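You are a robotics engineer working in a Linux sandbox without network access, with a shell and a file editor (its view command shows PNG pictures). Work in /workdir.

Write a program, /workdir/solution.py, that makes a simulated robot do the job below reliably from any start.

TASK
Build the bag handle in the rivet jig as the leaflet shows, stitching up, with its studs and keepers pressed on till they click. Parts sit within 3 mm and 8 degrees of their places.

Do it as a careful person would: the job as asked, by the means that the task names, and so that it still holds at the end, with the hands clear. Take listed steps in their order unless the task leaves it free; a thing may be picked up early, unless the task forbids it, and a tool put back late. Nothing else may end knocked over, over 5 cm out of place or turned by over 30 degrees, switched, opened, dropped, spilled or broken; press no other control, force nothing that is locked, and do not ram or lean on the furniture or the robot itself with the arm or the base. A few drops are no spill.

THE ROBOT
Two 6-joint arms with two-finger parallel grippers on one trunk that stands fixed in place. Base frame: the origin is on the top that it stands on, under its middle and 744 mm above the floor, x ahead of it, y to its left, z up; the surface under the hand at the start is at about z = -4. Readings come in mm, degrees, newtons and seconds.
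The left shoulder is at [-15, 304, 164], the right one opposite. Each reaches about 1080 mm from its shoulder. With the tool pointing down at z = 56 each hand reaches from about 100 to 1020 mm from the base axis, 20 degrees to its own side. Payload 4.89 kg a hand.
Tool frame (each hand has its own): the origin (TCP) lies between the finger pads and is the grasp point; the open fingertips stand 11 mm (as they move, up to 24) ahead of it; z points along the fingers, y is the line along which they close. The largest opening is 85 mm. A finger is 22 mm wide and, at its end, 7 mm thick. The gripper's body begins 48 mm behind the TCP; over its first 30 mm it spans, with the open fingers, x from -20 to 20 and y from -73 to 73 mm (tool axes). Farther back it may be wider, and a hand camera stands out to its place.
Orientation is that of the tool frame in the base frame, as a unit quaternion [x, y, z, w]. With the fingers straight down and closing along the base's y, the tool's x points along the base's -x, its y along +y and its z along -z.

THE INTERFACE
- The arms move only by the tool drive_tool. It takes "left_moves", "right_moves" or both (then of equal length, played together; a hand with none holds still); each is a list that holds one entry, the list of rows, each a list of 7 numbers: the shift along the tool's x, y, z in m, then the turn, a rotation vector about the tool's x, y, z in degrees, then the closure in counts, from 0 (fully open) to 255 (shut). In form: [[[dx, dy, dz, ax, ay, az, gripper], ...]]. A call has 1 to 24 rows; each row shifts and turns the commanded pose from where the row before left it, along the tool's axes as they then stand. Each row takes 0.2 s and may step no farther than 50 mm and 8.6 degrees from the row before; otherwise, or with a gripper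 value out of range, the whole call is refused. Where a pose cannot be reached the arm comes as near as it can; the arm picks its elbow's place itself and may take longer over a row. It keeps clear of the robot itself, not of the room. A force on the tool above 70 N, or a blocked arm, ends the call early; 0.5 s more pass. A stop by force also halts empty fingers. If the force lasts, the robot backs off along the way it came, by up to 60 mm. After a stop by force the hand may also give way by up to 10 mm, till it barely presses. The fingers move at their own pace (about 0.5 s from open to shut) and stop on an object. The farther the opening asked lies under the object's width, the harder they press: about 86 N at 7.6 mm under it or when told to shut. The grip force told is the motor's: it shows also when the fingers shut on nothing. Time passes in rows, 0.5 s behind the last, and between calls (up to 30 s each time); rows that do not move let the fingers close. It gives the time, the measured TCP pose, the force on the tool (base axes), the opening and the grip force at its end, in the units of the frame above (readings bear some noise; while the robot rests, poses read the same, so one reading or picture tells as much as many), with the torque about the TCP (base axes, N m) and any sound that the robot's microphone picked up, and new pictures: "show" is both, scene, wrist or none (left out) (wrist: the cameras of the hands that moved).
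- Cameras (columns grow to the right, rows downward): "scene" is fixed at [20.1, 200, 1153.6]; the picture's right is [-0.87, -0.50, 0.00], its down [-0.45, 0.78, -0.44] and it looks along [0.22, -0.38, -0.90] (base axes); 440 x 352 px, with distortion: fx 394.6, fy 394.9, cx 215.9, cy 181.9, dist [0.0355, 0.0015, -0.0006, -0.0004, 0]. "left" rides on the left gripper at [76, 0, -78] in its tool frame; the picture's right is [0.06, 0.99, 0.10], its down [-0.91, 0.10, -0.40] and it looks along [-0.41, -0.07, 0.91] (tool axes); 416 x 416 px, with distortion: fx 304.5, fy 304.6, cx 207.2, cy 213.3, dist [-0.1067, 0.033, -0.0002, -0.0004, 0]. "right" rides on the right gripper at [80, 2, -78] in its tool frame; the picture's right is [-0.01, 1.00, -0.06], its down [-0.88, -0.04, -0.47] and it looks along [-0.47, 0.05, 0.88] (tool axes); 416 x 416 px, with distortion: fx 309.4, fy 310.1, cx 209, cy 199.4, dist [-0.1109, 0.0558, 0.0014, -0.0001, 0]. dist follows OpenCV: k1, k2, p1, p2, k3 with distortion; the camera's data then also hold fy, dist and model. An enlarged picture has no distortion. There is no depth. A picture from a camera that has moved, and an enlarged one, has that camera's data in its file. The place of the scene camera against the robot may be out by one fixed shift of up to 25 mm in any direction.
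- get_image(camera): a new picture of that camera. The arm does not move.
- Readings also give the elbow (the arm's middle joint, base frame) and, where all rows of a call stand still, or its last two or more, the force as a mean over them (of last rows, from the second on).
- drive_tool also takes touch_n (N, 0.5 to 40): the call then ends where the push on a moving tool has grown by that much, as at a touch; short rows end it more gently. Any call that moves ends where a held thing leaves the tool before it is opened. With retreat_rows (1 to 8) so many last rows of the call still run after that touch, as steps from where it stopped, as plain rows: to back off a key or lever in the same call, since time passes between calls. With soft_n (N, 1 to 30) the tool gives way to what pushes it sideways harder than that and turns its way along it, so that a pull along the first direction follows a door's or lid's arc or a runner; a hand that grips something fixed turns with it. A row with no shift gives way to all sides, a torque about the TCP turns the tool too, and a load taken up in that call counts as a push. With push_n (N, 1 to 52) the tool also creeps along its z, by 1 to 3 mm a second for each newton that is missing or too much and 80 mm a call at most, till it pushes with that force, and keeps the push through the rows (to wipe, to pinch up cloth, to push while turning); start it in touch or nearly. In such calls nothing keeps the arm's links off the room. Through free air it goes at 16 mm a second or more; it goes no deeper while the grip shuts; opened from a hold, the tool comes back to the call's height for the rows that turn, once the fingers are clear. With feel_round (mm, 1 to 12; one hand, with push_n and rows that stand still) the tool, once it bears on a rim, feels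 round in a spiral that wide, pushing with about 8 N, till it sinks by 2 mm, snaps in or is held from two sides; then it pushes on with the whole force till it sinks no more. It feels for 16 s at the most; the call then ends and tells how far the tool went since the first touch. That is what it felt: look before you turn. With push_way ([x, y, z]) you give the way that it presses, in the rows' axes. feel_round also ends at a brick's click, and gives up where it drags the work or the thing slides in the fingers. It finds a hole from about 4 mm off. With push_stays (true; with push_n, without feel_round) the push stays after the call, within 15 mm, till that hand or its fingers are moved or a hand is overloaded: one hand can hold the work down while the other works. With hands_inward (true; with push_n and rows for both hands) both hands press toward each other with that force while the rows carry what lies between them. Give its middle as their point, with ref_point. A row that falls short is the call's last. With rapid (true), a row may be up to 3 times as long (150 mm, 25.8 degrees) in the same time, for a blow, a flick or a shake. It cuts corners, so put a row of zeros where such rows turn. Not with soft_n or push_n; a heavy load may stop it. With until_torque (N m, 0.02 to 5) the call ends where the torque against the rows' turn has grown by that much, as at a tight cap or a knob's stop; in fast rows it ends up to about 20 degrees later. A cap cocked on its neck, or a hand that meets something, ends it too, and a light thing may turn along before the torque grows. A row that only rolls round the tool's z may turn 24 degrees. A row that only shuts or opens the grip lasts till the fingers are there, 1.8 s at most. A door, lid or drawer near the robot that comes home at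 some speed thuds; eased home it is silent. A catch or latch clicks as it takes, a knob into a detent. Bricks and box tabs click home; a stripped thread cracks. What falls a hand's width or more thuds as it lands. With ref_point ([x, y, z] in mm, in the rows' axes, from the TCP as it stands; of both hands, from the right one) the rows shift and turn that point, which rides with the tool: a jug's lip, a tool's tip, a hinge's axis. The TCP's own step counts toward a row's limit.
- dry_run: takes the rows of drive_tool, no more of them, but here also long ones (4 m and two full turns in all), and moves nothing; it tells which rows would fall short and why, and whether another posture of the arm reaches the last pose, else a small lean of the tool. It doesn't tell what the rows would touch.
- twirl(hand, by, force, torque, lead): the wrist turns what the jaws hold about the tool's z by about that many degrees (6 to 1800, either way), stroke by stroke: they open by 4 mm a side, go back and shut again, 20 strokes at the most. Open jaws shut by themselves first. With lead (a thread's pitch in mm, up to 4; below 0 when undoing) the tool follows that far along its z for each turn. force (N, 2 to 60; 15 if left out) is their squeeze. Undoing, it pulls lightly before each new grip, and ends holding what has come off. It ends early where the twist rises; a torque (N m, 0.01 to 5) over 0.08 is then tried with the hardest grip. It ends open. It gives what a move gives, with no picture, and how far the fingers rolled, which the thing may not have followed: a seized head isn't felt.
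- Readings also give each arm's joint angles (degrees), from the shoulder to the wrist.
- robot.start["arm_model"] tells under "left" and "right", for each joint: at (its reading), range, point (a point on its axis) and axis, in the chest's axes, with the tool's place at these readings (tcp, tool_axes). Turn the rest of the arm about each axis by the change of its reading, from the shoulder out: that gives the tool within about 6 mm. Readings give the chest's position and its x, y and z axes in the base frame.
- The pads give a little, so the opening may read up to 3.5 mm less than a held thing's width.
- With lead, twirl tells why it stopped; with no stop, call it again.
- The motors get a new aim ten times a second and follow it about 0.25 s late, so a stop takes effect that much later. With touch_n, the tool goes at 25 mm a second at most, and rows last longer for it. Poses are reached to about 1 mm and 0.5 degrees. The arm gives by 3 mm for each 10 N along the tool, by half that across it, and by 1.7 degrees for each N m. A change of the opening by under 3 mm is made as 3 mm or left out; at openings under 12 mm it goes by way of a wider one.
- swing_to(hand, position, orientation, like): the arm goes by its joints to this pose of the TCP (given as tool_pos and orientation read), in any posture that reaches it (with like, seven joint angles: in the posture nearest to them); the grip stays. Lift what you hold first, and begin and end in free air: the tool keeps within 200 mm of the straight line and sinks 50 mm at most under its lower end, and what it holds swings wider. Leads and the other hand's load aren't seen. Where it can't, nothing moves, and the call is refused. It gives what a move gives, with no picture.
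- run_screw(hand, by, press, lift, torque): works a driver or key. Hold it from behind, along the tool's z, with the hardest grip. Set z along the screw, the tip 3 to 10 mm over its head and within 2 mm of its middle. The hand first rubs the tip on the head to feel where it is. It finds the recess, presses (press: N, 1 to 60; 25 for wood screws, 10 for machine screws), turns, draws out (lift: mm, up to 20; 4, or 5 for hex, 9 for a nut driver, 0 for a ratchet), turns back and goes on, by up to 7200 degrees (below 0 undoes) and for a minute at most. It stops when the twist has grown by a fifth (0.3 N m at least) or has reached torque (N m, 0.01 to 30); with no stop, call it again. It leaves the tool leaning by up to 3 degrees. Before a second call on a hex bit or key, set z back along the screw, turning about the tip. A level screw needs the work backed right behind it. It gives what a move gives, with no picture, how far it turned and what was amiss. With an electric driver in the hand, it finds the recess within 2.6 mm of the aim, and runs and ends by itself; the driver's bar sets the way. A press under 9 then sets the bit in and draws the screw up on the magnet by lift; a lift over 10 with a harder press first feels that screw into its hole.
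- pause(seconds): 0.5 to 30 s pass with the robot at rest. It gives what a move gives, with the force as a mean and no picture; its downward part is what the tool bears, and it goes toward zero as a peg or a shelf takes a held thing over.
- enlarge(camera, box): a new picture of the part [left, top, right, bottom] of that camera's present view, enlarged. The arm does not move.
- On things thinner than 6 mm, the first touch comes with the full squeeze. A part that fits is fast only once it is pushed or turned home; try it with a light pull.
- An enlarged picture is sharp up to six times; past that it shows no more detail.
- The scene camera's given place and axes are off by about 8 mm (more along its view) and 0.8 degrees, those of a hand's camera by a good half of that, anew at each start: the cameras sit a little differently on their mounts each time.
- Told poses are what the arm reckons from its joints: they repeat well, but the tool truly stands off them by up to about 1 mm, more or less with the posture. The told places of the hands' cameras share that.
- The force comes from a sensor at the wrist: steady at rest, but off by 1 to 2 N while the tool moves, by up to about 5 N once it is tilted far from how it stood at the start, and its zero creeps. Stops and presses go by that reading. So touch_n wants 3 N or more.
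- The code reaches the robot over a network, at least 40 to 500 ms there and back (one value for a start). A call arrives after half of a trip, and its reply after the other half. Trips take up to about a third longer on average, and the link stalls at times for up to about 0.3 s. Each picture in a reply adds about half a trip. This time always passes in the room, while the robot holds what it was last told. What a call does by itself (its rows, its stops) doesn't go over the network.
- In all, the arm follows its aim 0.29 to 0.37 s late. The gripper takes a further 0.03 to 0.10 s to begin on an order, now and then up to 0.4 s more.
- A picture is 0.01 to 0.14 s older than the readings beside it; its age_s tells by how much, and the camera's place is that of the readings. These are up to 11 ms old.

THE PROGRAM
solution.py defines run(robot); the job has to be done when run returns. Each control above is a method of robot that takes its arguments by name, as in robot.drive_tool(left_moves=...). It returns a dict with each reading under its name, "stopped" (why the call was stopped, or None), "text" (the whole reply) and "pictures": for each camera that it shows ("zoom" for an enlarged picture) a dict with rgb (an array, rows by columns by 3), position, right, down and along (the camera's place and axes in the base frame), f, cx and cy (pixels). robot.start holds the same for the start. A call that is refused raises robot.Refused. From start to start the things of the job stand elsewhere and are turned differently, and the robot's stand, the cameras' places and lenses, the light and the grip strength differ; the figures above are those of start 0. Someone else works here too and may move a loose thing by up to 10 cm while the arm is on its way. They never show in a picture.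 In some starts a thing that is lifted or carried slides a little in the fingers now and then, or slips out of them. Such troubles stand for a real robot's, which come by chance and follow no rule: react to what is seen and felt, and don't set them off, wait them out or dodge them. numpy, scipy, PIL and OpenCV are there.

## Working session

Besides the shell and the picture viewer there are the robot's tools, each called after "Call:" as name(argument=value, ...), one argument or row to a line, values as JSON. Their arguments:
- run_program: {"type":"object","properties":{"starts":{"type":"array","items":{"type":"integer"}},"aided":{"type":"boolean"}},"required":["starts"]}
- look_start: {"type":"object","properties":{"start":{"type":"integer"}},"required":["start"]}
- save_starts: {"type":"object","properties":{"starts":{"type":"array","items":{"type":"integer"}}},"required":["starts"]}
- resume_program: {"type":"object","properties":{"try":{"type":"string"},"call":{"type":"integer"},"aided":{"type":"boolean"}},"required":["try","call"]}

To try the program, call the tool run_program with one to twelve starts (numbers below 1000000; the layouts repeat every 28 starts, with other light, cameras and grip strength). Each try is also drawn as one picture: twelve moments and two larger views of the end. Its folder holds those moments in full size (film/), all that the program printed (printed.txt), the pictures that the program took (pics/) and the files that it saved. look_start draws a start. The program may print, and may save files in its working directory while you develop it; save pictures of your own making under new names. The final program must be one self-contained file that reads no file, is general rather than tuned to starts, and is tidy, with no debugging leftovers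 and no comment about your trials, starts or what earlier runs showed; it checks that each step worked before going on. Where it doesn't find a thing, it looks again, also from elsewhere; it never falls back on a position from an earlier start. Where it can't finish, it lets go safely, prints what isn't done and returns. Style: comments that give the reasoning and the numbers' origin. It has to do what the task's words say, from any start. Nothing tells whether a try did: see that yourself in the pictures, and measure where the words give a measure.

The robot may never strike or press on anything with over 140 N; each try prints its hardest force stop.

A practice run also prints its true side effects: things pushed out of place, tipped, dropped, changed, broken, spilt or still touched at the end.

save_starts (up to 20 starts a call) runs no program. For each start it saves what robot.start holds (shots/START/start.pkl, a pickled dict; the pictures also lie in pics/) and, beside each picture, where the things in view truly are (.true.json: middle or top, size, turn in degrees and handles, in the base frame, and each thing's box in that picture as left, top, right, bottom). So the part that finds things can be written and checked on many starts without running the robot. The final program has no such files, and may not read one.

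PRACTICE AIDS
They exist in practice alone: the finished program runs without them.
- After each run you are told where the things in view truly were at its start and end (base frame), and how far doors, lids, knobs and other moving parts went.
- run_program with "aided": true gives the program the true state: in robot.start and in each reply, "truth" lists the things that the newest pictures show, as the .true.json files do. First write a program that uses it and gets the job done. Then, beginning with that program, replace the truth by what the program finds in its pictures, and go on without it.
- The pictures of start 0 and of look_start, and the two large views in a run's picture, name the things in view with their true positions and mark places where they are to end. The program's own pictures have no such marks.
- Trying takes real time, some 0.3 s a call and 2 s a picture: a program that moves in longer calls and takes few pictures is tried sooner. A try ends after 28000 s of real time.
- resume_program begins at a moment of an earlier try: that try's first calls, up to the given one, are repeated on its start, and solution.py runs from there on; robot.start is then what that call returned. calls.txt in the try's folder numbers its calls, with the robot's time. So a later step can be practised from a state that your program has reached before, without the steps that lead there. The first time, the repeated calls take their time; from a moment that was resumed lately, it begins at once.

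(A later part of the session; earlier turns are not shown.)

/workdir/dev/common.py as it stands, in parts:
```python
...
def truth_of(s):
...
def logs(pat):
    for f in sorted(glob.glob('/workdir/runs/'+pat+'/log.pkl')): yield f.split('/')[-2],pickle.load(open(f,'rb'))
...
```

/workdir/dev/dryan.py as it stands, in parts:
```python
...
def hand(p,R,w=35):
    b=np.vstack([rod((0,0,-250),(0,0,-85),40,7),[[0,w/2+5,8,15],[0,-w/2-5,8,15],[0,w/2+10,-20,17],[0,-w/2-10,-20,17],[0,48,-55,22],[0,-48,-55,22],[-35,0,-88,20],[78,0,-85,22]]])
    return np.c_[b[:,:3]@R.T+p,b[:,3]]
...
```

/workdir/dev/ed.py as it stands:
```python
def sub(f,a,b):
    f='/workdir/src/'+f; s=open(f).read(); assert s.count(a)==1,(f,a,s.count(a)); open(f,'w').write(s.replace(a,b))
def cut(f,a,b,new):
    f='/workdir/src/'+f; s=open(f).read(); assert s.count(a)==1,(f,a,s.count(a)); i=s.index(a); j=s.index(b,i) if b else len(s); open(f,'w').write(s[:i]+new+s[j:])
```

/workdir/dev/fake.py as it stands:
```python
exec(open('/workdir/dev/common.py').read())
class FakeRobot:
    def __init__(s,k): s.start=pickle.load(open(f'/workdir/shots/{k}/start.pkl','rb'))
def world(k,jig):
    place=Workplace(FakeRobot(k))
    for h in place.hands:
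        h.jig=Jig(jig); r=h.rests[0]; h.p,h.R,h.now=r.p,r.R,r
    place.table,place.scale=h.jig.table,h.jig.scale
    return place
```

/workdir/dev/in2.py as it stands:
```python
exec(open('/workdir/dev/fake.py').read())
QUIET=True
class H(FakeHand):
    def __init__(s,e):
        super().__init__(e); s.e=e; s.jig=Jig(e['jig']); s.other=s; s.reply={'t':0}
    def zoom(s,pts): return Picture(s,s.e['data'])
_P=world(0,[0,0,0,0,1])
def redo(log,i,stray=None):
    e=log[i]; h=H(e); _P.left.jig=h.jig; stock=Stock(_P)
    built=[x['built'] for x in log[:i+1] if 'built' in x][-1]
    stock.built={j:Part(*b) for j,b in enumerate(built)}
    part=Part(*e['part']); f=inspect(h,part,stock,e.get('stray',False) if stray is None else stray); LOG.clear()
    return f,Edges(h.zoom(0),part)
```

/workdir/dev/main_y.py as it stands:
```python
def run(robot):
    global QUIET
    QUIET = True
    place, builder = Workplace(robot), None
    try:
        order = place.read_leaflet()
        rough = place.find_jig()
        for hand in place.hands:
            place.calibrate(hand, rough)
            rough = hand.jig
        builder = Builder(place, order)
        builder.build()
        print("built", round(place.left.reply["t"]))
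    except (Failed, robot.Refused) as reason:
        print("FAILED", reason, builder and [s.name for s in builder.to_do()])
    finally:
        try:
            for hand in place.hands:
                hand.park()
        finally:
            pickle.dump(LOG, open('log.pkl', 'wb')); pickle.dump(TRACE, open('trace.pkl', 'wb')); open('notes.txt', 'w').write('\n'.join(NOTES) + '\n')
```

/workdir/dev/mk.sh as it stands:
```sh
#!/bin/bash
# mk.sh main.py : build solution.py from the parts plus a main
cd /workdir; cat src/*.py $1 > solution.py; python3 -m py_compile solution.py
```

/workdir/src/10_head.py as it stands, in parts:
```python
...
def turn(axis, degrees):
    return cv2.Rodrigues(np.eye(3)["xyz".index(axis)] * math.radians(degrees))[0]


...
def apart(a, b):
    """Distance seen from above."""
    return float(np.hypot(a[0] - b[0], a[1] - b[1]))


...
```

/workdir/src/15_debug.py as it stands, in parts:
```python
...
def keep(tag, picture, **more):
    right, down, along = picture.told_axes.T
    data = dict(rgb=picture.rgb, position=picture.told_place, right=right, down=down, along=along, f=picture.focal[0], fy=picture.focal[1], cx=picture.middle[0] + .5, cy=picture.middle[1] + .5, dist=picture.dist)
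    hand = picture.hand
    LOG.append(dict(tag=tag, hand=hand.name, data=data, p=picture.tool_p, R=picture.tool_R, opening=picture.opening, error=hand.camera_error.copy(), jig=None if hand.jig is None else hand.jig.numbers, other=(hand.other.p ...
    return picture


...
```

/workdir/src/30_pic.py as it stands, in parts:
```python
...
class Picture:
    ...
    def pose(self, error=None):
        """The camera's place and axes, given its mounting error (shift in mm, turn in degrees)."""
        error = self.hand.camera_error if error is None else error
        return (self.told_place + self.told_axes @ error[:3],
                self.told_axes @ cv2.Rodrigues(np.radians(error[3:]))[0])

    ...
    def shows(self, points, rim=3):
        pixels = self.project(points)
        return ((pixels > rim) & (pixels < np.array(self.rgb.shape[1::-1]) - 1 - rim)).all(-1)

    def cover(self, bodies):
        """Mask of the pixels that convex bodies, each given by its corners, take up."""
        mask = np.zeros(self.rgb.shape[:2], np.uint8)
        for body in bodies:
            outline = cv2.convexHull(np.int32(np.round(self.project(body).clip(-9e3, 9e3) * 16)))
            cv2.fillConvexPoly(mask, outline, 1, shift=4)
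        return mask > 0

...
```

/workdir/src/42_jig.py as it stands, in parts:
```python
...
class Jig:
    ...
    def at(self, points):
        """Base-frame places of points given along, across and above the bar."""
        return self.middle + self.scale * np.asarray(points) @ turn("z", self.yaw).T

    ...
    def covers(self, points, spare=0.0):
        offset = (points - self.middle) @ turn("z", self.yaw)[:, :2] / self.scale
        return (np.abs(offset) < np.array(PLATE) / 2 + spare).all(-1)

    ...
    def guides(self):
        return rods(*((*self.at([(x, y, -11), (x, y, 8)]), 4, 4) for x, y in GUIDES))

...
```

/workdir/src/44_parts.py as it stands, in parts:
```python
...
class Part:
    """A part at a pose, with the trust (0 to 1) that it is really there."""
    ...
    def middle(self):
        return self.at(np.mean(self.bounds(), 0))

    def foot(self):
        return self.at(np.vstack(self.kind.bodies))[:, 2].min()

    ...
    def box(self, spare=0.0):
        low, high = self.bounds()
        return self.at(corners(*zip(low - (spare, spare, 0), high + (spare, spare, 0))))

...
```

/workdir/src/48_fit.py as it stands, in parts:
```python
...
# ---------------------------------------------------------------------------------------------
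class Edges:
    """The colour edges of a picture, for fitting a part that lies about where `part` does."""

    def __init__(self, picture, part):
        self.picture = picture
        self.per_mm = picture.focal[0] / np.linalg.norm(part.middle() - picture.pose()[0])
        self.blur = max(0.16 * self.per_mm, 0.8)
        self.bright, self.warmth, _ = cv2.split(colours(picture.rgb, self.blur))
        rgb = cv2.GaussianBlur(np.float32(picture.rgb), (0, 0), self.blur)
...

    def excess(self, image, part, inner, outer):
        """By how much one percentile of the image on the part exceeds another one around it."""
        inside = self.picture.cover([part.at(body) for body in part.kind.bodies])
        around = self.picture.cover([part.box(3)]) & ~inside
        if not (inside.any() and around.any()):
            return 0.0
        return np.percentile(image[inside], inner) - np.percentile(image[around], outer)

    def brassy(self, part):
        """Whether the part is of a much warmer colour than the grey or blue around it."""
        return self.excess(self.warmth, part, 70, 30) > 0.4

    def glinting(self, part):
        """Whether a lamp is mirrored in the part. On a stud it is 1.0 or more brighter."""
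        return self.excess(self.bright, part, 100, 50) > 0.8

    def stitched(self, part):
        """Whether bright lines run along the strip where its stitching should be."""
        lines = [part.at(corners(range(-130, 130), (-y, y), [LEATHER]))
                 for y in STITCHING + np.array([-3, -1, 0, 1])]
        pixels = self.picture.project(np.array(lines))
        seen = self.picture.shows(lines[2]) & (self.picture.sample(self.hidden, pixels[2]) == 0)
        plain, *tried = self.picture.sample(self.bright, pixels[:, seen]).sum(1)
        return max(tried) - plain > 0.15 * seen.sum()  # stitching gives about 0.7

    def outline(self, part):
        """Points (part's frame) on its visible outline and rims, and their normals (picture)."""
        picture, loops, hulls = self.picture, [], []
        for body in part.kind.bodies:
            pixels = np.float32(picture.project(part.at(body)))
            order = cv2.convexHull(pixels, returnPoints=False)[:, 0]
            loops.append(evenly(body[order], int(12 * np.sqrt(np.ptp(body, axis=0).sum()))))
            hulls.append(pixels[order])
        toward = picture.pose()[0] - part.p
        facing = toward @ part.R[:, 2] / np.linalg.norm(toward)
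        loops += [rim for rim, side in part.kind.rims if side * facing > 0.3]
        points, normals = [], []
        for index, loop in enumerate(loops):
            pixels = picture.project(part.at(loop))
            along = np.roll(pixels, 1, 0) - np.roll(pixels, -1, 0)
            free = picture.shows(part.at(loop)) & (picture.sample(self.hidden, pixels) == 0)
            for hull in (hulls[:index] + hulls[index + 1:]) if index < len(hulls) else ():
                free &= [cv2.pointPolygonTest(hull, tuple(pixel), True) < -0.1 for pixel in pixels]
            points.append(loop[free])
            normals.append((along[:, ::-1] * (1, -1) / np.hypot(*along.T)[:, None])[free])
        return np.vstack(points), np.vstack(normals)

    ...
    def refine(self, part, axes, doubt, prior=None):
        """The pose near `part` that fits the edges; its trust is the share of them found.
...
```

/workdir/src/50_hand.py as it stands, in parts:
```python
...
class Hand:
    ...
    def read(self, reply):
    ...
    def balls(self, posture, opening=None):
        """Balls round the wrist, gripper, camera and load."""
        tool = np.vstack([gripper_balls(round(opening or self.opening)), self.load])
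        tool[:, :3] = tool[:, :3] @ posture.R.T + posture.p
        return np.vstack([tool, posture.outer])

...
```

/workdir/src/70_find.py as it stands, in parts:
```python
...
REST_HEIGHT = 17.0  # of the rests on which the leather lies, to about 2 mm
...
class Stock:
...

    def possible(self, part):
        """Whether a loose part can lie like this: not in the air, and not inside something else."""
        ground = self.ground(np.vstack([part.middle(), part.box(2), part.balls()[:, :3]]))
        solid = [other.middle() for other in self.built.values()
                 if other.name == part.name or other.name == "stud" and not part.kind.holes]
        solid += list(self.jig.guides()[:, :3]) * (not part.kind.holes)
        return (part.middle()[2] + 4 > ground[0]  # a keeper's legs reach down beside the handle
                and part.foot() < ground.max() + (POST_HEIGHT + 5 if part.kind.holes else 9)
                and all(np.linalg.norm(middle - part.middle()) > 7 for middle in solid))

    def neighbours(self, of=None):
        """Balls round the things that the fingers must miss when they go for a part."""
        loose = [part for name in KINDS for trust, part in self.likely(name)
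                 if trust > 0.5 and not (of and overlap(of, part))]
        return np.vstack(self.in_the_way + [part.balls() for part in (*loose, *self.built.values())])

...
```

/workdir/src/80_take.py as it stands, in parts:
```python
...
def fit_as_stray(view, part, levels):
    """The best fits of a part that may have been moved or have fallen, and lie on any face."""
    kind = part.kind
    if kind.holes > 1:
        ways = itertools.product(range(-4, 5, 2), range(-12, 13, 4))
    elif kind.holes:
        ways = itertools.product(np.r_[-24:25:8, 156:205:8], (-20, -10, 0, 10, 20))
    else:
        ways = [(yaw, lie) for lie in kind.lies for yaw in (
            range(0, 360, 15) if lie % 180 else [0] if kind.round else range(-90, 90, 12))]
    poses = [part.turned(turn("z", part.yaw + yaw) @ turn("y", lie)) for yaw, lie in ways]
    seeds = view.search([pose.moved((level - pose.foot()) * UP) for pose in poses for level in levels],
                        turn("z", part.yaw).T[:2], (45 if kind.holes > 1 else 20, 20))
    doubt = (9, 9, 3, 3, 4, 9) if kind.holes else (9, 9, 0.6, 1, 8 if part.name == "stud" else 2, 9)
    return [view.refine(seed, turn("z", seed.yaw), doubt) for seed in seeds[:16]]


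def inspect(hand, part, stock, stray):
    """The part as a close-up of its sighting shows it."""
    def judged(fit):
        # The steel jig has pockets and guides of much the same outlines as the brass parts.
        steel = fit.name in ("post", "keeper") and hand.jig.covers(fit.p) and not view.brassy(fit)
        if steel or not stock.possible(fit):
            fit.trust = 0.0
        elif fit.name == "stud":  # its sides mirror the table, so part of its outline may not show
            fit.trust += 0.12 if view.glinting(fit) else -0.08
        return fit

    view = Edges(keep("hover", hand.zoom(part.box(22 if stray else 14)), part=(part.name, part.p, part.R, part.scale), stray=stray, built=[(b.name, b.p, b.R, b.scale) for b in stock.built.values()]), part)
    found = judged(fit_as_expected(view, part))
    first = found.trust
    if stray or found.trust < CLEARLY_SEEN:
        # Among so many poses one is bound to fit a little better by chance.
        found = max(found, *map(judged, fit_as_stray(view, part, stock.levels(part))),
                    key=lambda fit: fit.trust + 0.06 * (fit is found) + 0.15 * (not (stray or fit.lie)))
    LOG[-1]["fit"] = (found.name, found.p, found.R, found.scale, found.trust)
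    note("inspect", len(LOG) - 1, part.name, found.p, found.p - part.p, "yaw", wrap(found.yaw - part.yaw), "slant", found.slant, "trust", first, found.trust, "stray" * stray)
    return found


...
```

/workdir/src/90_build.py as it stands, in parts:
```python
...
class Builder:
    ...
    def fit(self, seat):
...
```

View /workdir/out/a.png

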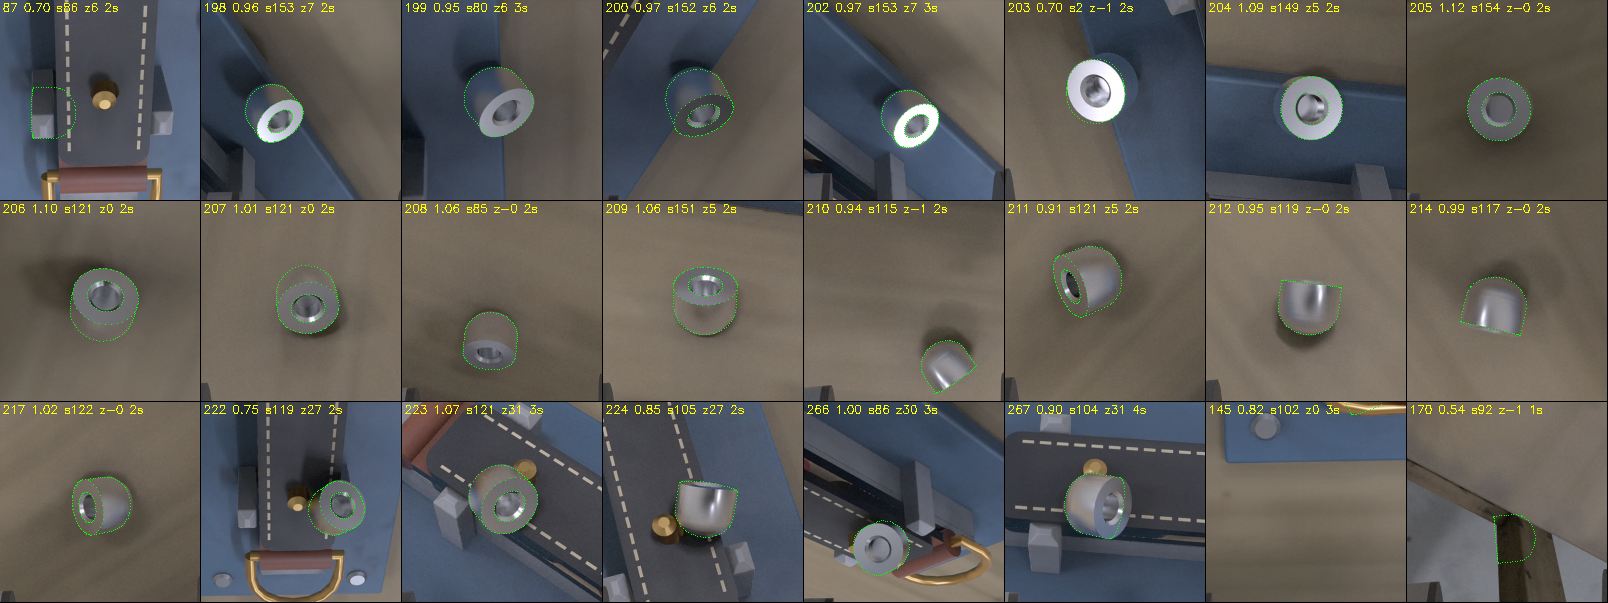

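```bash
cd /workdir && python3 - <<'EOF'
exec(open('/workdir/dev/ed.py').read())
cut('70_find.py','    def possible(','    def neighbours(','''    def oddness(self, part):
        """1 if a loose part cannot lie like this, in the air or inside something; 0 if it well may."""
        ground = self.ground(np.vstack([part.middle(), part.box(), part.balls()[:, :3]]))
        solid = [other.middle() for other in self.built.values()
                 if other.name == part.name or other.name == "stud" and not part.kind.holes]
        solid += list(self.jig.guides()[:, :3]) * (not part.kind.holes)
        # The rests, the posts and the arms' base plates are not counted as ground.
        raised = part.foot() - ground.max() - REST_HEIGHT * bool(part.kind.holes)
        if raised > 9 or part.middle()[2] + 4 < ground[0] \\
                or any(np.linalg.norm(middle - part.middle()) < 7 for middle in solid):
            return 1.0
        return 0.12 * (raised > 3 or part.foot() + 3 < ground[0] and not part.kind.holes)

''')
cut('80_take.py','    doubt = (9, 9, 3, 3, 4, 9) if','    view = Edges(keep("hover"','''    if not kind.holes:  # give each face its chance
        seeds = [seed for lie in kind.lies
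                 for seed in [seed for seed in seeds if seed.lie == lie][:32 // len(kind.lies)]]
    doubt = (9, 9, 3, 3, 4, 9) if kind.holes else (9, 9, 0.6, 1, 8 if part.name == "stud" else 2, 9)
    return [view.refine(seed, turn("z", seed.yaw), doubt) for seed in seeds[:12 if kind.holes else 32]]


def inspect(hand, part, stock, stray):
    """The part as a close-up of its sighting shows it."""
    def judged(fit):
        fit.trust -= stock.oddness(fit)
        # The steel jig has pockets and guides of much the same outlines as the brass parts.
        steel = fit.name in ("post", "keeper") and hand.jig.covers(fit.p) and not view.brassy(fit)
        if steel or not (fit.kind.holes > 1 or view.picture.shows(fit.middle(), 15)):
            fit.trust = 0.0
        if fit.name == "stud":
            # Its sides mirror the table and may not show. Its glint and its base are the surer signs.
            sign = view.facing(fit) < -SHOWS_RIMS if fit.lie else view.glinting(fit)
            fit.trust += 0.1 if sign else -0.07
        return fit

''')
sub('48_fit.py','''        toward = picture.pose()[0] - part.p
        facing = toward @ part.R[:, 2] / np.linalg.norm(toward)
        loops += [rim for rim, side in part.kind.rims if side * facing > 0.3]
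''','''        loops += [rim for rim, side in part.kind.rims if side * self.facing(part) > SHOWS_RIMS]
''')
sub('48_fit.py','''    def outline(self, part):''','''    def facing(self, part):
        """1 if the part's top faces the camera, -1 if its underside does."""
        toward = self.picture.pose()[0] - part.p
        return toward @ part.R[:, 2] / np.linalg.norm(toward)

    def outline(self, part):''')
sub('48_fit.py','class Edges:','''SHOWS_RIMS = 0.2  # a face that is turned to the camera less than this (cosine) shows no rims


class Edges:''')
EOF
cat > /tmp/a.py <<'EOF'
exec(open('/workdir/dev/in2.py').read())
(s,log),=logs('021_start6')
for i in (87,198,199,200,202,203,204,205,206,207,208,209,210,211,212,214,217,222,223,224,266,267,145,170):
    t=time.time(); f,E=redo(log,i,True); print(f'{i} {f.trust:.2f} s{f.slant:.0f} z{f.foot():.0f}',end=' | ')
EOF
cat > /tmp/b.py <<'EOF'
exec(open('/workdir/dev/in2.py').read())
res=collections.defaultdict(list)
for s,log in logs('021_*'):
    k=int(s.split('start')[1])
    for i,e in enumerate(log):
        if e['tag']=='hover' and 'fit' in e and any(apart(t['centre'],e['fit'][1])<(25 if e['fit'][0]=='tab' else 5) and 'rest' not in t['name'] and 'jig' not in t['name'] for t in truth_of(k)) and e['fit'][4]>.5:
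            f,E=redo(log,i,False); o=Part(*e['fit']); res[f.name].append(f.trust)
            if f.trust<.62 or np.linalg.norm(f.p-o.p)>.6: print(s[9:],i,f.name,round(o.trust,2),round(f.trust,2),f.p-o.p,round(f.slant))
for k,v in res.items(): print(k,len(v),np.min(v).round(2),np.mean(v).round(2))
EOF
(python3 /tmp/a.py > /tmp/a.txt &  python3 /tmp/b.py; wait; cat /tmp/a.txt)
```

```text
13 75 tab 0.96 0.88 [-0.08  0.6   0.5 ] 0
13 91 stud 0.72 0.82 [ 0.4  -0.72 -0.48] 3
3 83 tab 0.95 0.87 [-0.69  0.28  0.75] 0
6 206 stud 0.73 1.08 [ 0.35 -7.53  2.89] 121
post 48 0.81 0.93
beige 9 0.99 1.0
core 9 0.93 0.97
tab 17 0.84 0.88
black 8 0.92 0.95
stud 39 0.74 0.93
keeper 14 0.9 0.94
87 0.48 s91 z6 | 198 0.94 s153 z7 | 199 0.92 s153 z6 | 200 0.95 s152 z6 | 202 0.95 s153 z7 | 203 0.73 s144 z0 | 204 1.07 s148 z5 | 205 1.10 s153 z-1 | 206 1.08 s121 z0 | 207 1.00 s121 z-0 | 208 0.97 s152 z-0 | 209 0.97 s152 z-0 | 210 0.78 s125 z0 | 211 0.74 s15 z-3 | 212 0.76 s119 z-0 | 214 0.80 s117 z-0 | 217 1.00 s122 z-0 | 222 0.55 s0 z30 | 223 1.07 s122 z31 | 224 0.62 s107 z30 | 266 1.04 s124 z31 | 267 1.06 s122 z30 | 145 0.23 s178 z30 | 170 0.62 s102 z-0 | 
```

```bash
cd /workdir && cat > /tmp/a.py <<'EOF'
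exec(open('/workdir/dev/in2.py').read())
(s,log),=logs('021_start6')
old=fit_as_stray
def fit_as_stray(view,part,levels):
    r=old(view,part,levels); print(np.round(levels,1),[f'{f.trust:.2f} s{f.slant:.0f} y{f.yaw:.0f} z{f.foot():.0f} f{view.facing(f):.2f}' for f in sorted(r,key=lambda f:-f.trust)[:6]]); return r
for i in (203,211,222,224):
    t=time.time(); f,E=redo(log,i,True); print(f'{i} {f.trust:.2f} s{f.slant:.0f} z{f.foot():.0f}',time.time()-t)
EOF
python3 /tmp/a.py
```

```text
[-0.4  5.4 30.1] ['0.65 s152 y-60 z-0 f-0.92', '0.63 s144 y-149 z0 f-0.93', '0.59 s3 y-121 z30 f0.96', '0.58 s2 y-116 z-1 f0.93', '0.56 s155 y-105 z5 f-1.00', '0.55 s88 y-172 z-0 f-0.12']
203 0.73 s144 z0 2.744645118713379
[-0.5  5.6] ['0.76 s92 y48 z-1 f0.11', '0.73 s104 y45 z-0 f-0.10', '0.65 s91 y21 z-1 f-0.07', '0.64 s15 y-55 z-3 f0.99', '0.64 s95 y54 z-1 f0.11', '0.61 s148 y-85 z-1 f-0.97']
211 0.74 s15 z-3 1.9903864860534668
[ 5.7 26.8 30.1] ['0.59 s88 y-129 z30 f0.65', '0.51 s120 y-7 z30 f-0.27', '0.50 s143 y-102 z30 f-0.04', '0.49 s92 y-146 z30 f0.45', '0.49 s0 y-221 z6 f0.77', '0.49 s120 y-13 z27 f-0.21']
222 0.55 s0 z30 2.6254618167877197
[ 5.4 26.8 30.1] ['0.73 s105 y54 z27 f0.17', '0.72 s126 y55 z26 f-0.19', '0.71 s86 y-34 z5 f0.02', '0.69 s107 y55 z30 f0.13', '0.68 s101 y53 z6 f0.22', '0.67 s123 y55 z30 f-0.15']
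224 0.62 s107 z30 2.5554463863372803
```

```bash
cd /workdir && python3 - <<'EOF'
exec(open('/workdir/dev/ed.py').read())
cut('48_fit.py','    def excess(','    def stitched(','''    def inside(self, part):
        return self.picture.cover([part.at(body) for body in part.kind.bodies])

    def brassy(self, part):
        """Whether the part is of a much warmer colour than the grey or blue around it."""
        inside = self.inside(part)
        around = self.picture.cover([part.box(3)]) & ~inside
        return inside.any() and (np.percentile(self.warmth[inside], 70)
                                 > np.percentile(self.warmth[around], 30) + 0.4)

    def glinting(self, part):
        """Whether a lamp is mirrored in the part: nothing matt comes as near to white."""
        return (self.bright[self.inside(part)] > math.log(175)).any()

''')
sub('80_take.py','''            sign = view.facing(fit) < -SHOWS_RIMS if fit.lie else view.glinting(fit)
            fit.trust += 0.1 if sign else -0.07
''','''            fit.trust += 0.2 if view.facing(fit) < -SHOWS_RIMS else 0.1 if view.glinting(fit) else -0.1
''')
sub('80_take.py','''    return [view.refine(seed, turn("z", seed.yaw), doubt) for seed in seeds[:12 if kind.holes else 32]]
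''','''    fits = seeds[:12 if kind.holes else 32]
    for _ in range(3):  # the seeds are coarse, and each round moves them by a millimetre or so
        fits = [view.refine(fit, turn("z", seed.yaw), doubt, prior=seed) for fit, seed in zip(fits, seeds)]
    return fits
''')
EOF
python3 /tmp/a.py
```

```text
[-0.4  5.4 30.1] ['0.63 s93 y-185 z5 f-0.13', '0.63 s144 y-147 z0 f-0.93', '0.62 s153 y-55 z-0 f-0.91', '0.59 s91 y-167 z-0 f-0.20', '0.58 s4 y-116 z-1 f0.92', '0.58 s4 y-111 z30 f0.97']
203 0.83 s144 z0 3.122802972793579
[-0.5  5.6] ['0.78 s15 y-59 z-3 f0.99', '0.76 s92 y48 z-1 f0.11', '0.74 s104 y45 z-0 f-0.10', '0.71 s93 y51 z-1 f0.11', '0.69 s130 y30 z-0 f-0.57', '0.65 s115 y41 z-0 f-0.30']
211 0.89 s130 z-0 2.4997289180755615
[ 5.7 26.8 30.1] ['0.55 s109 y-32 z30 f0.15', '0.52 s121 y-5 z30 f-0.30', '0.51 s92 y-146 z30 f0.46', '0.51 s91 y-128 z30 f0.64', '0.50 s2 y-222 z6 f0.78', '0.50 s121 y-13 z27 f-0.22']
222 0.72 s121 z30 3.113579273223877
[ 5.4 26.8 30.1] ['0.74 s126 y55 z26 f-0.19', '0.72 s104 y56 z27 f0.18', '0.71 s123 y45 z26 f-0.17', '0.68 s108 y55 z30 f0.12', '0.68 s106 y46 z27 f0.14', '0.68 s122 y55 z30 f-0.14']
224 0.78 s108 z30 3.0811023712158203
```

```bash
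cd /workdir && dev/mk.sh dev/main_y.py
```

```text
(no output)
```

Call:
run_program(
  starts=[6,7,11,12,26,27],
)

```text
start 6: the program ran to its end; ended at 767 s after 493 calls; force stops 0; side effects: none; picture: runs/026_start6/film.png
truly, at the start (base frame, mm): beige lining strip middle [315.0, 396.0, 19.0], turned -8.0 degrees; red core strip middle [324.0, 515.0, 19.0], turned 178.0 degrees; stitched black top strip middle [318.0, 451.0, 19.0], turned -13.0 degrees; brown ring tab middle [113.0, -147.0, 18.0], turned -131.0 degrees; brass rivet post middle [421.0, 249.0, 8.0], turned 37.0 degrees; brass rivet post middle [441.0, 212.0, 8.0], turned 33.0 degrees; brass keeper middle [178.0, -178.0, 4.0], turned 163.0 degrees; brass keeper middle [368.0, 84.0, 4.0], turned -3.0 degrees; silver dome stud middle [387.0, -44.0, 5.0], turned -75.0 degrees; silver dome stud middle [74.0, -12.0, 5.0], turned 161.0 degrees; silver dome stud middle [328.0, -155.0, 5.0], turned -116.0 degrees; leaflet middle [568.0, -12.0, 131.0], turned -102.0 degrees; leather rest middle [319.0, 452.0, 8.0], turned -93.0 degrees
truly, at the end (base frame, mm): beige lining strip middle [267.0, 106.0, 21.0], turned -101.0 degrees; red core strip middle [267.0, 107.0, 25.0], turned 79.0 degrees; stitched black top strip middle [267.0, 107.0, 28.0], turned -101.0 degrees; brown ring tab middle [240.0, -26.0, 25.0], turned -101.0 degrees; brown ring tab middle [294.0, 240.0, 25.0], turned 79.0 degrees; brass rivet post middle [245.0, -7.0, 26.0], turned 140.0 degrees; brass rivet post middle [257.0, 54.0, 26.0], turned 15.0 degrees; brass rivet post middle [277.0, 159.0, 26.0], turned 67.0 degrees; brass rivet post middle [267.0, 106.0, 26.0], turned -57.0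 degrees; brass keeper middle [251.0, 24.0, 27.0], turned -101.0 degrees; brass keeper middle [284.0, 190.0, 27.0], turned 79.0 degrees; silver dome stud middle [277.0, 159.0, 37.0], turned -177.0 degrees; silver dome stud middle [267.0, 106.0, 37.0], turned -57.0 degrees; silver dome stud middle [290.0, 220.0, 37.0], turned 124.0 degrees; leather rest middle [319.0, 452.0, 8.0], turned -93.0 degrees
built 518

start 7: the program ran to its end; ended at 1142 s after 569 calls; force stops 0; side effects: none; picture: runs/026_start7/film.png
truly, at the start (base frame, mm): beige lining strip middle [264.0, 261.0, 11.0], turned 173.0 degrees; red core strip middle [274.0, 380.0, 11.0], turned -21.0 degrees; stitched black top strip middle [266.0, 316.0, 11.0], turned 176.0 degrees; brown ring tab middle [266.0, -263.0, 11.0], turned -103.0 degrees; brown ring tab middle [327.0, -277.0, 11.0], turned -103.0 degrees; brass rivet post middle [128.0, -111.0, 2.0], turned 14.0 degrees; brass rivet post middle [409.0, 81.0, 2.0], turned 103.0 degrees; brass rivet post middle [358.0, 29.0, 2.0], turned 106.0 degrees; brass rivet post middle [435.0, -150.0, 2.0], turned 120.0 degrees; brass rivet post middle [190.0, -22.0, 2.0], turned -101.0 degrees; brass keeper middle [151.0, -333.0, -2.0], turned 83.0 degrees; brass keeper middle [482.0, -343.0, -2.0], turned -137.0 degrees; silver dome stud middle [402.0, -314.0, -1.0], turned 22.0 degrees; silver dome stud middle [372.0, -64.0, -1.0], turned 70.0 degrees; silver dome stud middle [369.0, -153.0, -1.0], turned 157.0 degrees; silver dome stud middle [196.0, -102.0, -1.0], turned 105.0 degrees
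truly, at the end (base frame, mm): beige lining strip middle [280.0, -6.0, 16.0], turned 93.0 degrees; red core strip middle [280.0, -6.0, 19.0], turned -87.0 degrees; stitched black top strip middle [280.0, -7.0, 23.0], turned 93.0 degrees; brown ring tab middle [273.0, 132.0, 19.0], turned 93.0 degrees; brown ring tab middle [289.0, -143.0, 19.0], turned -87.0 degrees; brass keeper middle [275.0, 79.0, 21.0], turned 93.0 degrees; brass keeper middle [285.0, -93.0, 21.0], turned -86.0 degrees; silver dome stud middle [287.0, -124.0, 31.0], turned -25.0 degrees; silver dome stud middle [277.0, 48.0, 31.0], turned 78.0 degrees; silver dome stud middle [281.0, -6.0, 31.0], turned -179.0 degrees; silver dome stud middle [274.0, 112.0, 31.0], turned 99.0 degrees; silver dome stud middle [283.0, -60.0, 31.0], turned 114.0 degrees; leather rest middle [267.0, 318.0, 1.0], turned -93.0 degrees; tab rest middle [297.0, -267.0, 1.0], turned -103.0 degrees
Trying again: the rivet post slipped out of the fingers.
Trying again: the keeper was not gripped as planned.
built 1130

start 11: the program ran to its end; ended at 1382 s after 684 calls; force stops 1, the hardest at 70 N; side effects: none; picture: runs/026_start11/film.png
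truly, at the start (base frame, mm): beige lining strip middle [244.0, 264.0, 15.0], turned 163.0 degrees; red core strip middle [291.0, 384.0, 15.0], turned 139.0 degrees; stitched black top strip middle [267.0, 321.0, 15.0], turned -22.0 degrees; brown ring tab middle [186.0, -417.0, 16.0], turned -92.0 degrees; brown ring tab middle [249.0, -433.0, 16.0], turned -94.0 degrees; brass rivet post middle [359.0, -242.0, 6.0], turned -162.0 degrees; brass rivet post middle [343.0, -120.0, 6.0], turned 164.0 degrees; brass rivet post middle [424.0, -112.0, 6.0], turned 51.0 degrees; brass rivet post middle [177.0, -13.0, 6.0], turned -125.0 degrees; brass keeper middle [380.0, -322.0, 2.0], turned 71.0 degrees; brass keeper middle [443.0, -451.0, 2.0], turned 151.0 degrees; silver dome stud middle [370.0, -163.0, 3.0], turned -95.0 degrees; silver dome stud middle [342.0, -38.0, 3.0], turned -76.0 degrees; silver dome stud middle [197.0, -318.0, 3.0], turned 68.0 degrees; silver dome stud middle [204.0, -34.0, 3.0], turned -172.0 degrees; leaflet middle [613.0, -159.0, 135.0], turned -103.0 degrees
truly, at the end (base frame, mm): beige lining strip middle [273.0, -64.0, 21.0], turned 86.0 degrees; red core strip middle [273.0, -64.0, 25.0], turned 86.0 degrees; stitched black top strip middle [274.0, -63.0, 29.0], turned -94.0 degrees; brown ring tab middle [264.0, -210.0, 25.0], turned -93.0 degrees; brown ring tab middle [283.0, 84.0, 25.0], turned 86.0 degrees; brass keeper middle [268.0, -155.0, 27.0], turned 86.0 degrees; brass keeper middle [279.0, 29.0, 27.0], turned -94.0 degrees; silver dome stud middle [273.0, -64.0, 38.0], turned -73.0 degrees; silver dome stud middle [269.0, -121.0, 38.0], turned -68.0 degrees; silver dome stud middle [276.0, -6.0, 38.0], turned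 -78.0 degrees; silver dome stud middle [281.0, 62.0, 38.0], turned 122.0 degrees; silver dome stud middle [265.0, -190.0, 38.0], turned 86.0 degrees; leather rest middle [267.0, 321.0, 5.0], turned -112.0 degrees; tab rest middle [217.0, -416.0, 5.0], turned -92.0 degrees; leaflet middle [613.0, -159.0, 135.0], turned -103.0 degrees
Trying again: the beige strip could not be got between the fingers.
Trying again: the keeper did not click on.
Trying again: the keeper did not click on.
built 1196

start 12: the program ran to its end; ended at 1107 s after 552 calls; force stops 0; side effects: none; picture: runs/026_start12/film.png
truly, at the start (base frame, mm): beige lining strip middle [212.0, 215.0, 12.0], turned 30.0 degrees; red core strip middle [134.0, 301.0, 12.0], turned -148.0 degrees; stitched black top strip middle [168.0, 259.0, 12.0], turned 31.0 degrees; brown ring tab middle [276.0, -442.0, 11.0], turned -107.0 degrees; brown ring tab middle [335.0, -427.0, 11.0], turned -75.0 degrees; brass rivet post middle [618.0, -341.0, 1.0], turned -107.0 degrees; brass rivet post middle [432.0, 68.0, 1.0], turned 92.0 degrees; brass rivet post middle [430.0, -396.0, 1.0], turned 163.0 degrees; brass rivet post middle [368.0, -157.0, 1.0], turned -130.0 degrees; brass rivet post middle [195.0, -211.0, 1.0], turned 15.0 degrees; brass keeper middle [284.0, -537.0, -3.0], turned 76.0 degrees; brass keeper middle [503.0, -315.0, -3.0], turned 21.0 degrees; silver dome stud middle [466.0, -318.0, -2.0], turned 58.0 degrees; silver dome stud middle [154.0, -97.0, -2.0], turned 70.0 degrees; silver dome stud middle [397.0, -545.0, -2.0], turned 9.0 degrees; silver dome stud middle [539.0, -357.0, -2.0], turned 34.0 degrees
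truly, at the end (base frame, mm): beige lining strip middle [265.0, -95.0, 14.0], turned -76.0 degrees; red core strip middle [264.0, -94.0, 18.0], turned 104.0 degrees; stitched black top strip middle [265.0, -95.0, 21.0], turned 104.0 degrees; brown ring tab middle [297.0, -225.0, 18.0], turned -78.0 degrees; brown ring tab middle [232.0, 35.0, 18.0], turned 104.0 degrees; brass rivet post middle [278.0, -145.0, 19.0], turned -65.0 degrees; brass rivet post middle [293.0, -205.0, 19.0], turned 138.0 degrees; brass rivet post middle [252.0, -44.0, 19.0], turned -108.0 degrees; brass rivet post middle [265.0, -94.0, 19.0], turned 26.0 degrees; brass keeper middle [286.0, -176.0, 20.0], turned 104.0 degrees; brass keeper middle [245.0, -14.0, 20.0], turned -76.0 degrees; silver dome stud middle [265.0, -94.0, 29.0], turned 101.0 degrees; silver dome stud middle [252.0, -44.0, 29.0], turned 59.0 degrees; silver dome stud middle [293.0, -205.0, 29.0], turned 3.0 degrees; silver dome stud middle [237.0, 16.0, 29.0], turned 70.0 degrees; silver dome stud middle [278.0, -145.0, 29.0], turned 56.0 degrees
Trying again: the rivet post could not be got between the fingers.
Trying again: the ring tab could not be got between the fingers.
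built 1102

start 26: the program ran to its end; ended at 1908 s after 1033 calls; force stops 0; side effects: none; picture: runs/026_start26/film.png
truly, at the start (base frame, mm): beige lining strip middle [288.0, 278.0, 18.0], turned 160.0 degrees; red core strip middle [310.0, 332.0, 18.0], turned -33.0 degrees; stitched black top strip middle [262.0, 236.0, 18.0], turned 164.0 degrees; brown ring tab middle [208.0, -316.0, 18.0], turned -85.0 degrees; brown ring tab middle [267.0, -311.0, 18.0], turned -85.0 degrees; brass keeper middle [158.0, -358.0, 3.0], turned -73.0 degrees; brass keeper middle [49.0, -212.0, 3.0], turned -12.0 degrees; silver dome stud middle [265.0, 101.0, 4.0], turned 110.0 degrees; silver dome stud middle [82.0, -316.0, 4.0], turned 86.0 degrees; leaflet middle [543.0, -94.0, 135.0], turned -89.0 degrees
truly, at the end (base frame, mm): stitched black top strip middle [182.0, -18.0, 28.0], turned 87.0 degrees; brown ring tab middle [190.0, 118.0, 24.0], turned 87.0 degrees; brown ring tab middle [174.0, -156.0, 24.0], turned -93.0 degrees; silver dome stud middle [175.0, -136.0, 36.0], turned 121.0 degrees; silver dome stud middle [185.0, 35.0, 36.0], turned -1.0 degrees; silver dome stud middle [179.0, -72.0, 36.0], turned 93.0 degrees; silver dome stud middle [182.0, -18.0, 36.0], turned 53.0 degrees; leather rest middle [301.0, 270.0, 7.0], turned -125.0 degrees; tab rest middle [237.0, -310.0, 7.0], turned -85.0 degrees; leaflet middle [543.0, -94.0, 135.0], turned -89.0 degrees
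Trying again: the dome stud could not be got between the fingers.
Trying again: the dome stud was not gripped as planned.
Trying again: the dome stud slipped out of the fingers.
Trying again: the dome stud could not be got between the fingers.
Trying again: the dome stud was not gripped as planned.
Trying again: the dome stud was not gripped as planned.
Trying again: the dome stud was not gripped as planned.
Trying again: the dome stud was not gripped as planned.
Trying again: the dome stud was not gripped as planned.
FAILED the dome stud was not gripped as planned ['stud', 'keeper', 'keeper']

start 27: the program ran to its end; ended at 868 s after 510 calls; force stops 0; side effects: none; picture: runs/026_start27/film.png
truly, at the start (base frame, mm): beige lining strip middle [344.0, 334.0, 15.0], turned 160.0 degrees; red core strip middle [372.0, 388.0, 15.0], turned -32.0 degrees; stitched black top strip middle [326.0, 265.0, 15.0], turned -19.0 degrees; brown ring tab middle [26.0, -132.0, 15.0], turned -92.0 degrees; brown ring tab middle [92.0, -148.0, 15.0], turned -80.0 degrees; brass rivet post middle [163.0, 79.0, 5.0], turned -121.0 degrees; brass keeper middle [169.0, -522.0, 1.0], turned -89.0 degrees; brass keeper middle [226.0, -384.0, 1.0], turned 93.0 degrees; silver dome stud middle [344.0, -158.0, 2.0], turned 7.0 degrees; silver dome stud middle [294.0, -433.0, 2.0], turned -43.0 degrees; silver dome stud middle [290.0, -147.0, 2.0], turned 88.0 degrees; silver dome stud middle [304.0, -44.0, 2.0], turned 166.0 degrees; leaflet middle [584.0, -28.0, 136.0], turned -105.0 degrees
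truly, at the end (base frame, mm): red core strip middle [218.0, -28.0, 21.0], turned -104.0 degrees; stitched black top strip middle [217.0, -29.0, 25.0], turned -104.0 degrees; brown ring tab middle [249.0, 97.0, 21.0], turned 76.0 degrees; brass keeper middle [237.0, 50.0, 23.0], turned -104.0 degrees; silver dome stud middle [230.0, 21.0, 33.0], turned 8.0 degrees; leather rest middle [345.0, 328.0, 5.0], turned -110.0 degrees
built 862
```

```bash
cd /workdir && cat > dev/mis.sh <<'EOF'
#!/bin/bash
# mis.sh RUN before after [max lines]
grep -v "no way\|^  dry" /workdir/runs/$1/notes.txt | grep -B${2:-5} -A${3:-0} "MISHAP" | sed -E 's/ +/ /g; s/([0-9]\.[0-9])[0-9]( |\])/\1\2/g; s/\[ /[/g; s/ \]/]/g' | cut -c1-170 | head -${4:-70}
EOF
chmod +x dev/mis.sh; dev/mis.sh 026_start7 4 6; echo; dev/mis.sh 026_start11 22 0 | tail -52; dev/mis.sh 026_start11 5 0 6; echo; dev/mis.sh 026_start12 4 0
```

```text
hover post 0.9 [357.0 30.2 -5.7] right 0 5.8 4 (140, 0, 0) t 218.3
inspect 32 post [357.9 29.2 -5.8] [0.8 -0.9 -0.0] yaw 0.0 slant 0.0 trust 0.9 0.9 
 grip [-0.1 0.2 0.8] w -0.1 32.5 [0.6 -0.2 -0.7] [4.1 -0.2 28.6]
 >> 229.5 stopped in row 3 (right hand): the held thing left the tool
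MISHAP the rivet post slipped out of the fingers [360.5 32.5 88.8] 229.5
view 33 right [440.0 -55.3 177.1] 1116 t 241.3
view 34 right [390.8 50.4 183.3] 1060 t 251.4
hover post 1.0 [357.7 29.3 -5.9] right 0 5.8 4 (280, 0, 0) t 255.7
inspect 35 post [378.2 3.3 0.7] [20.4 -25.9 6.7] yaw -149.1 slant 103.5 trust 0.0 0.4 stray
hover post 1.0 [409.6 80.1 -5.7] right 0 5.8 4 (20, 0, 0) t 259.8
inspect 36 post [409.6 81.4 -5.7] [0.0 1.2 -0.0] yaw -0.0 slant 0.0 trust 0.8 0.8 
--
hover keeper 0.4 [152.3 -334.2 -5.7] right 0 31.2 7 (180, -40, 0) t 1053.1
inspect 104 keeper [150.8 -331.8 -5.2] [-1.4 2.3 0.4] yaw -6.8 slant 0.6 trust 0.7 0.8 
 >> 1061.8 stopped in row 1 (right hand): the held thing left the tool
 grip [-0.6 0.0 -0.1] w -3.4 0.0 [-0.3 -1.5 0.7] [-4.9 -0.5 31.9]
MISHAP the keeper was not gripped as planned [152.1 -315.4 22.5] 1061.8
view 105 right [174.9 -241.6 169.4] 1118 t 1067.9
view 106 right [229.2 -352.0 220.0] 1039 t 1072.7
hover keeper 1.0 [150.8 -331.9 -5.9] left 0 31.2 -7 (0, 8, 0) t 1089.1
inspect 107 keeper [154.0 -333.5 -6.0] [3.2 -1.6 -0.0] yaw -5.3 slant 0.0 trust 0.7 0.7 stray
 grip [0.0 0.3 0.3] w 0.9 17.2 [-0.2 -0.3 0.] [-6.0 0.1 28.9]
held 108 [-5.7 0.1 29.2] [0.3 0.0 0.2] [0.0 0.2 0.] trust 0.8 0.8 w 31.6

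 felt [0.4 -1.0 -0.3] [-0.4 1.3 0.5]
check 51 post [-0.0 -0.4 -0.2] turn 0.9 0.9 trust 0.86
hover beige 0.7 [244.9 266.4 14.5] left 0 25 0 (180, 0, 0) t 432.8
inspect 52 beige [243.4 264.4 13.7] [-1.4 -1.9 -0.8] yaw 0.4 slant 0.0 trust 1.0 1.0 
 >> 438.4 left hand out of reach, approached as far as the arm can: row 4 (row 4: the arm would meet the robot's body; short by 3.0 mm and 0.0 degrees)
MISHAP the beige strip could not be got between the fingers [243.2 264.4 38.5] 438.4
--
 press 12 [267.4 -156.2 49.7] [-2.1 0.6 13.7]
 >> 1163.5 heard: snap
 press 22 [267.5 -156.4 48.7] [-2.8 1.9 21.]
hover keeper 0.9 [442.3 -450.6 -2.2] right 0 31.2 0 (180, 0, 0) t 1179.2
inspect 99 keeper [441.6 -449.5 -2.0] [-0.7 1.1 0.1] yaw -0.4 slant 0.0 trust 0.9 0.9 
 grip [0.1 0.4 0.2] w 0.9 19.8 [-0.5 -0.7 0.9] [-0.1 -0.2 26.4]
held 100 [0.7 0.0 26.3] [0.8 -0.0 -0.0] [0.1 3.2 -0.0] trust 0.6 0.8 w 33.7
held 101 [0.4 0.2 26.4] [-0.2 0.1 0.0] [-0.0 -0.0 -0.0] trust 0.8 0.8 w 33.7
 >> 1210.4 stopped in row 10 (right hand): touch
PLACE keeper [-0.1 0.4 1.3] [-1.3 -1.1 1.4]
 press 12 [278.8 27.3 49.1] [-0.5 -2.5 13.1]
 press 22 [278.8 27.3 49.1] [-2.1 -1.8 20.8]
 press 36 [278.9 27.5 49.] [-4.7 -4.1 33.7]
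 press 52 [278.8 28.4 48.1] [-8.8 -8. 51.6]
 press 52 [279. 28.7 47.6] [-9.2 -5.8 51.]
 >> 1234.3 stopped in row 13 (right hand): touch
 top [0.2 0.4 -0.7] [-0.5 -0.3 1.1]
 press 12 [278.6 28.1 56.1] [-3.3 -0.2 10.8]
 press 22 [278.9 28.1 55.9] [-5.4 -2.4 21.3]
 press 36 [279.1 28.6 55.7] [-8.5 -5.9 37.]
 press 52 [279. 29.3 55.5] [-8.9 -5.4 48.9]
 press 52 [279. 29.8 55.5] [-9. -5.8 51.4]
MISHAP the keeper did not click on [278.1 27.4 80.4] 1249.0
view 102 right [292.2 43.1 193.9] 1214 t 1254.9
view 103 right [254.9 30.9 230.7] 1175 t 1258.3
hover keeper 1.0 [278.2 27.3 21.1] right 0 31.2 0 (180, 0, 0) t 1262.4
inspect 104 keeper [278.8 31.1 21.9] [0.6 3.8 0.7] yaw -0.2 slant 0.3 trust 0.6 0.7 stray
 grip [0.4 -0.0 0.1] w 0.9 21.3 [-0.3 -0.9 0.] [-0.0 0.5 26.2]
held 105 [0.0 0.3 26.4] [0.0 0.3 0.1] [0.0 0.2 -0.0] trust 0.8 0.8 w 33.7
held 106 [0.4 0.1 26.7] [0.4 -0.1 0.2] [-0.0 0.1 0.0] trust 0.8 0.8 w 33.7
 >> 1283.3 stopped in row 10 (right hand): touch
PLACE keeper [0.4 0.1 1.6] [-0.5 -0.5 1.4]
 press 12 [279.2 27.9 49.3] [-0.7 0. 13.2]
 press 22 [279.5 28.4 49.2] [-1.9 -1. 20.7]
 press 36 [279.5 29. 47.8] [-4.9 -4.6 35.9]
 press 52 [279.5 29.6 47.8] [-7.7 -7. 51.5]
 press 52 [279.5 30. 47.7] [-8.4 -5.3 51.2]
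 >> 1307.9 stopped in row 13 (right hand): touch
 top [0.7 0.0 -0.7] [-0.7 -0.7 1.]
 press 12 [278.9 28.3 56.1] [-2.8 -2.6 11.]
 press 22 [278.9 28.4 55.9] [-5.5 -2.6 21.4]
 press 36 [278.9 28.7 55.7] [-5.6 -5.3 36.3]
 press 52 [279. 29.3 55.7] [-9.3 -5.7 51.6]
 press 52 [279.1 29.8 55.7] [-9.5 -6.1 54.1]
MISHAP the keeper did not click on [278.9 27.6 79.5] 1322.6
 felt [0.4 -1.0 -0.3] [-0.4 1.3 0.5]
check 51 post [-0.0 -0.4 -0.2] turn 0.9 0.9 trust 0.86
hover beige 0.7 [244.9 266.4 14.5] left 0 25 0 (180, 0, 0) t 432.8
inspect 52 beige [243.4 264.4 13.7] [-1.4 -1.9 -0.8] yaw 0.4 slant 0.0 trust 1.0 1.0 
 >> 438.4 left hand out of reach, approached as far as the arm can: row 4 (row 4: the arm would meet the robot's body; short by 3.0 mm and 0.0 degrees)
MISHAP the beige strip could not be got between the fingers [243.2 264.4 38.5] 438.4

check 40 post [0.2 -0.4 0.1] turn 2.9 2.9 trust 0.78
hover post 0.9 [197.6 -210.2 -6.4] right 0 5.8 4 (100, 0, 0) t 331.5
inspect 41 post [195.1 -210.8 -6.4] [-2.4 -0.6 -0.0] yaw -0.0 slant 0.0 trust 0.9 0.9 
 >> 336.9 right hand out of reach, approached as far as the arm can: row 4 (row 4: the arm would meet the robot's body; short by 3.0 mm and 0.0 degrees)
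MISHAP the rivet post could not be got between the fingers [198.9 -210.4 24.9] 336.9
--
hover tab 0.8 [281.7 -424.8 8.3] left -8 25 0 (0, 0, 0) t 639.8
inspect 70 tab [281.8 -424.5 8.8] [0.1 0.2 0.4] yaw -0.0 slant 4.5 trust 0.8 0.8 
 >> 645.6 stopped in row 4 (left hand): touch
 bumped [0.1 0.6 3.1] [0.1 -0.2 0.4]
MISHAP the ring tab could not be got between the fingers [284.3 -414.9 33.] 645.6
```

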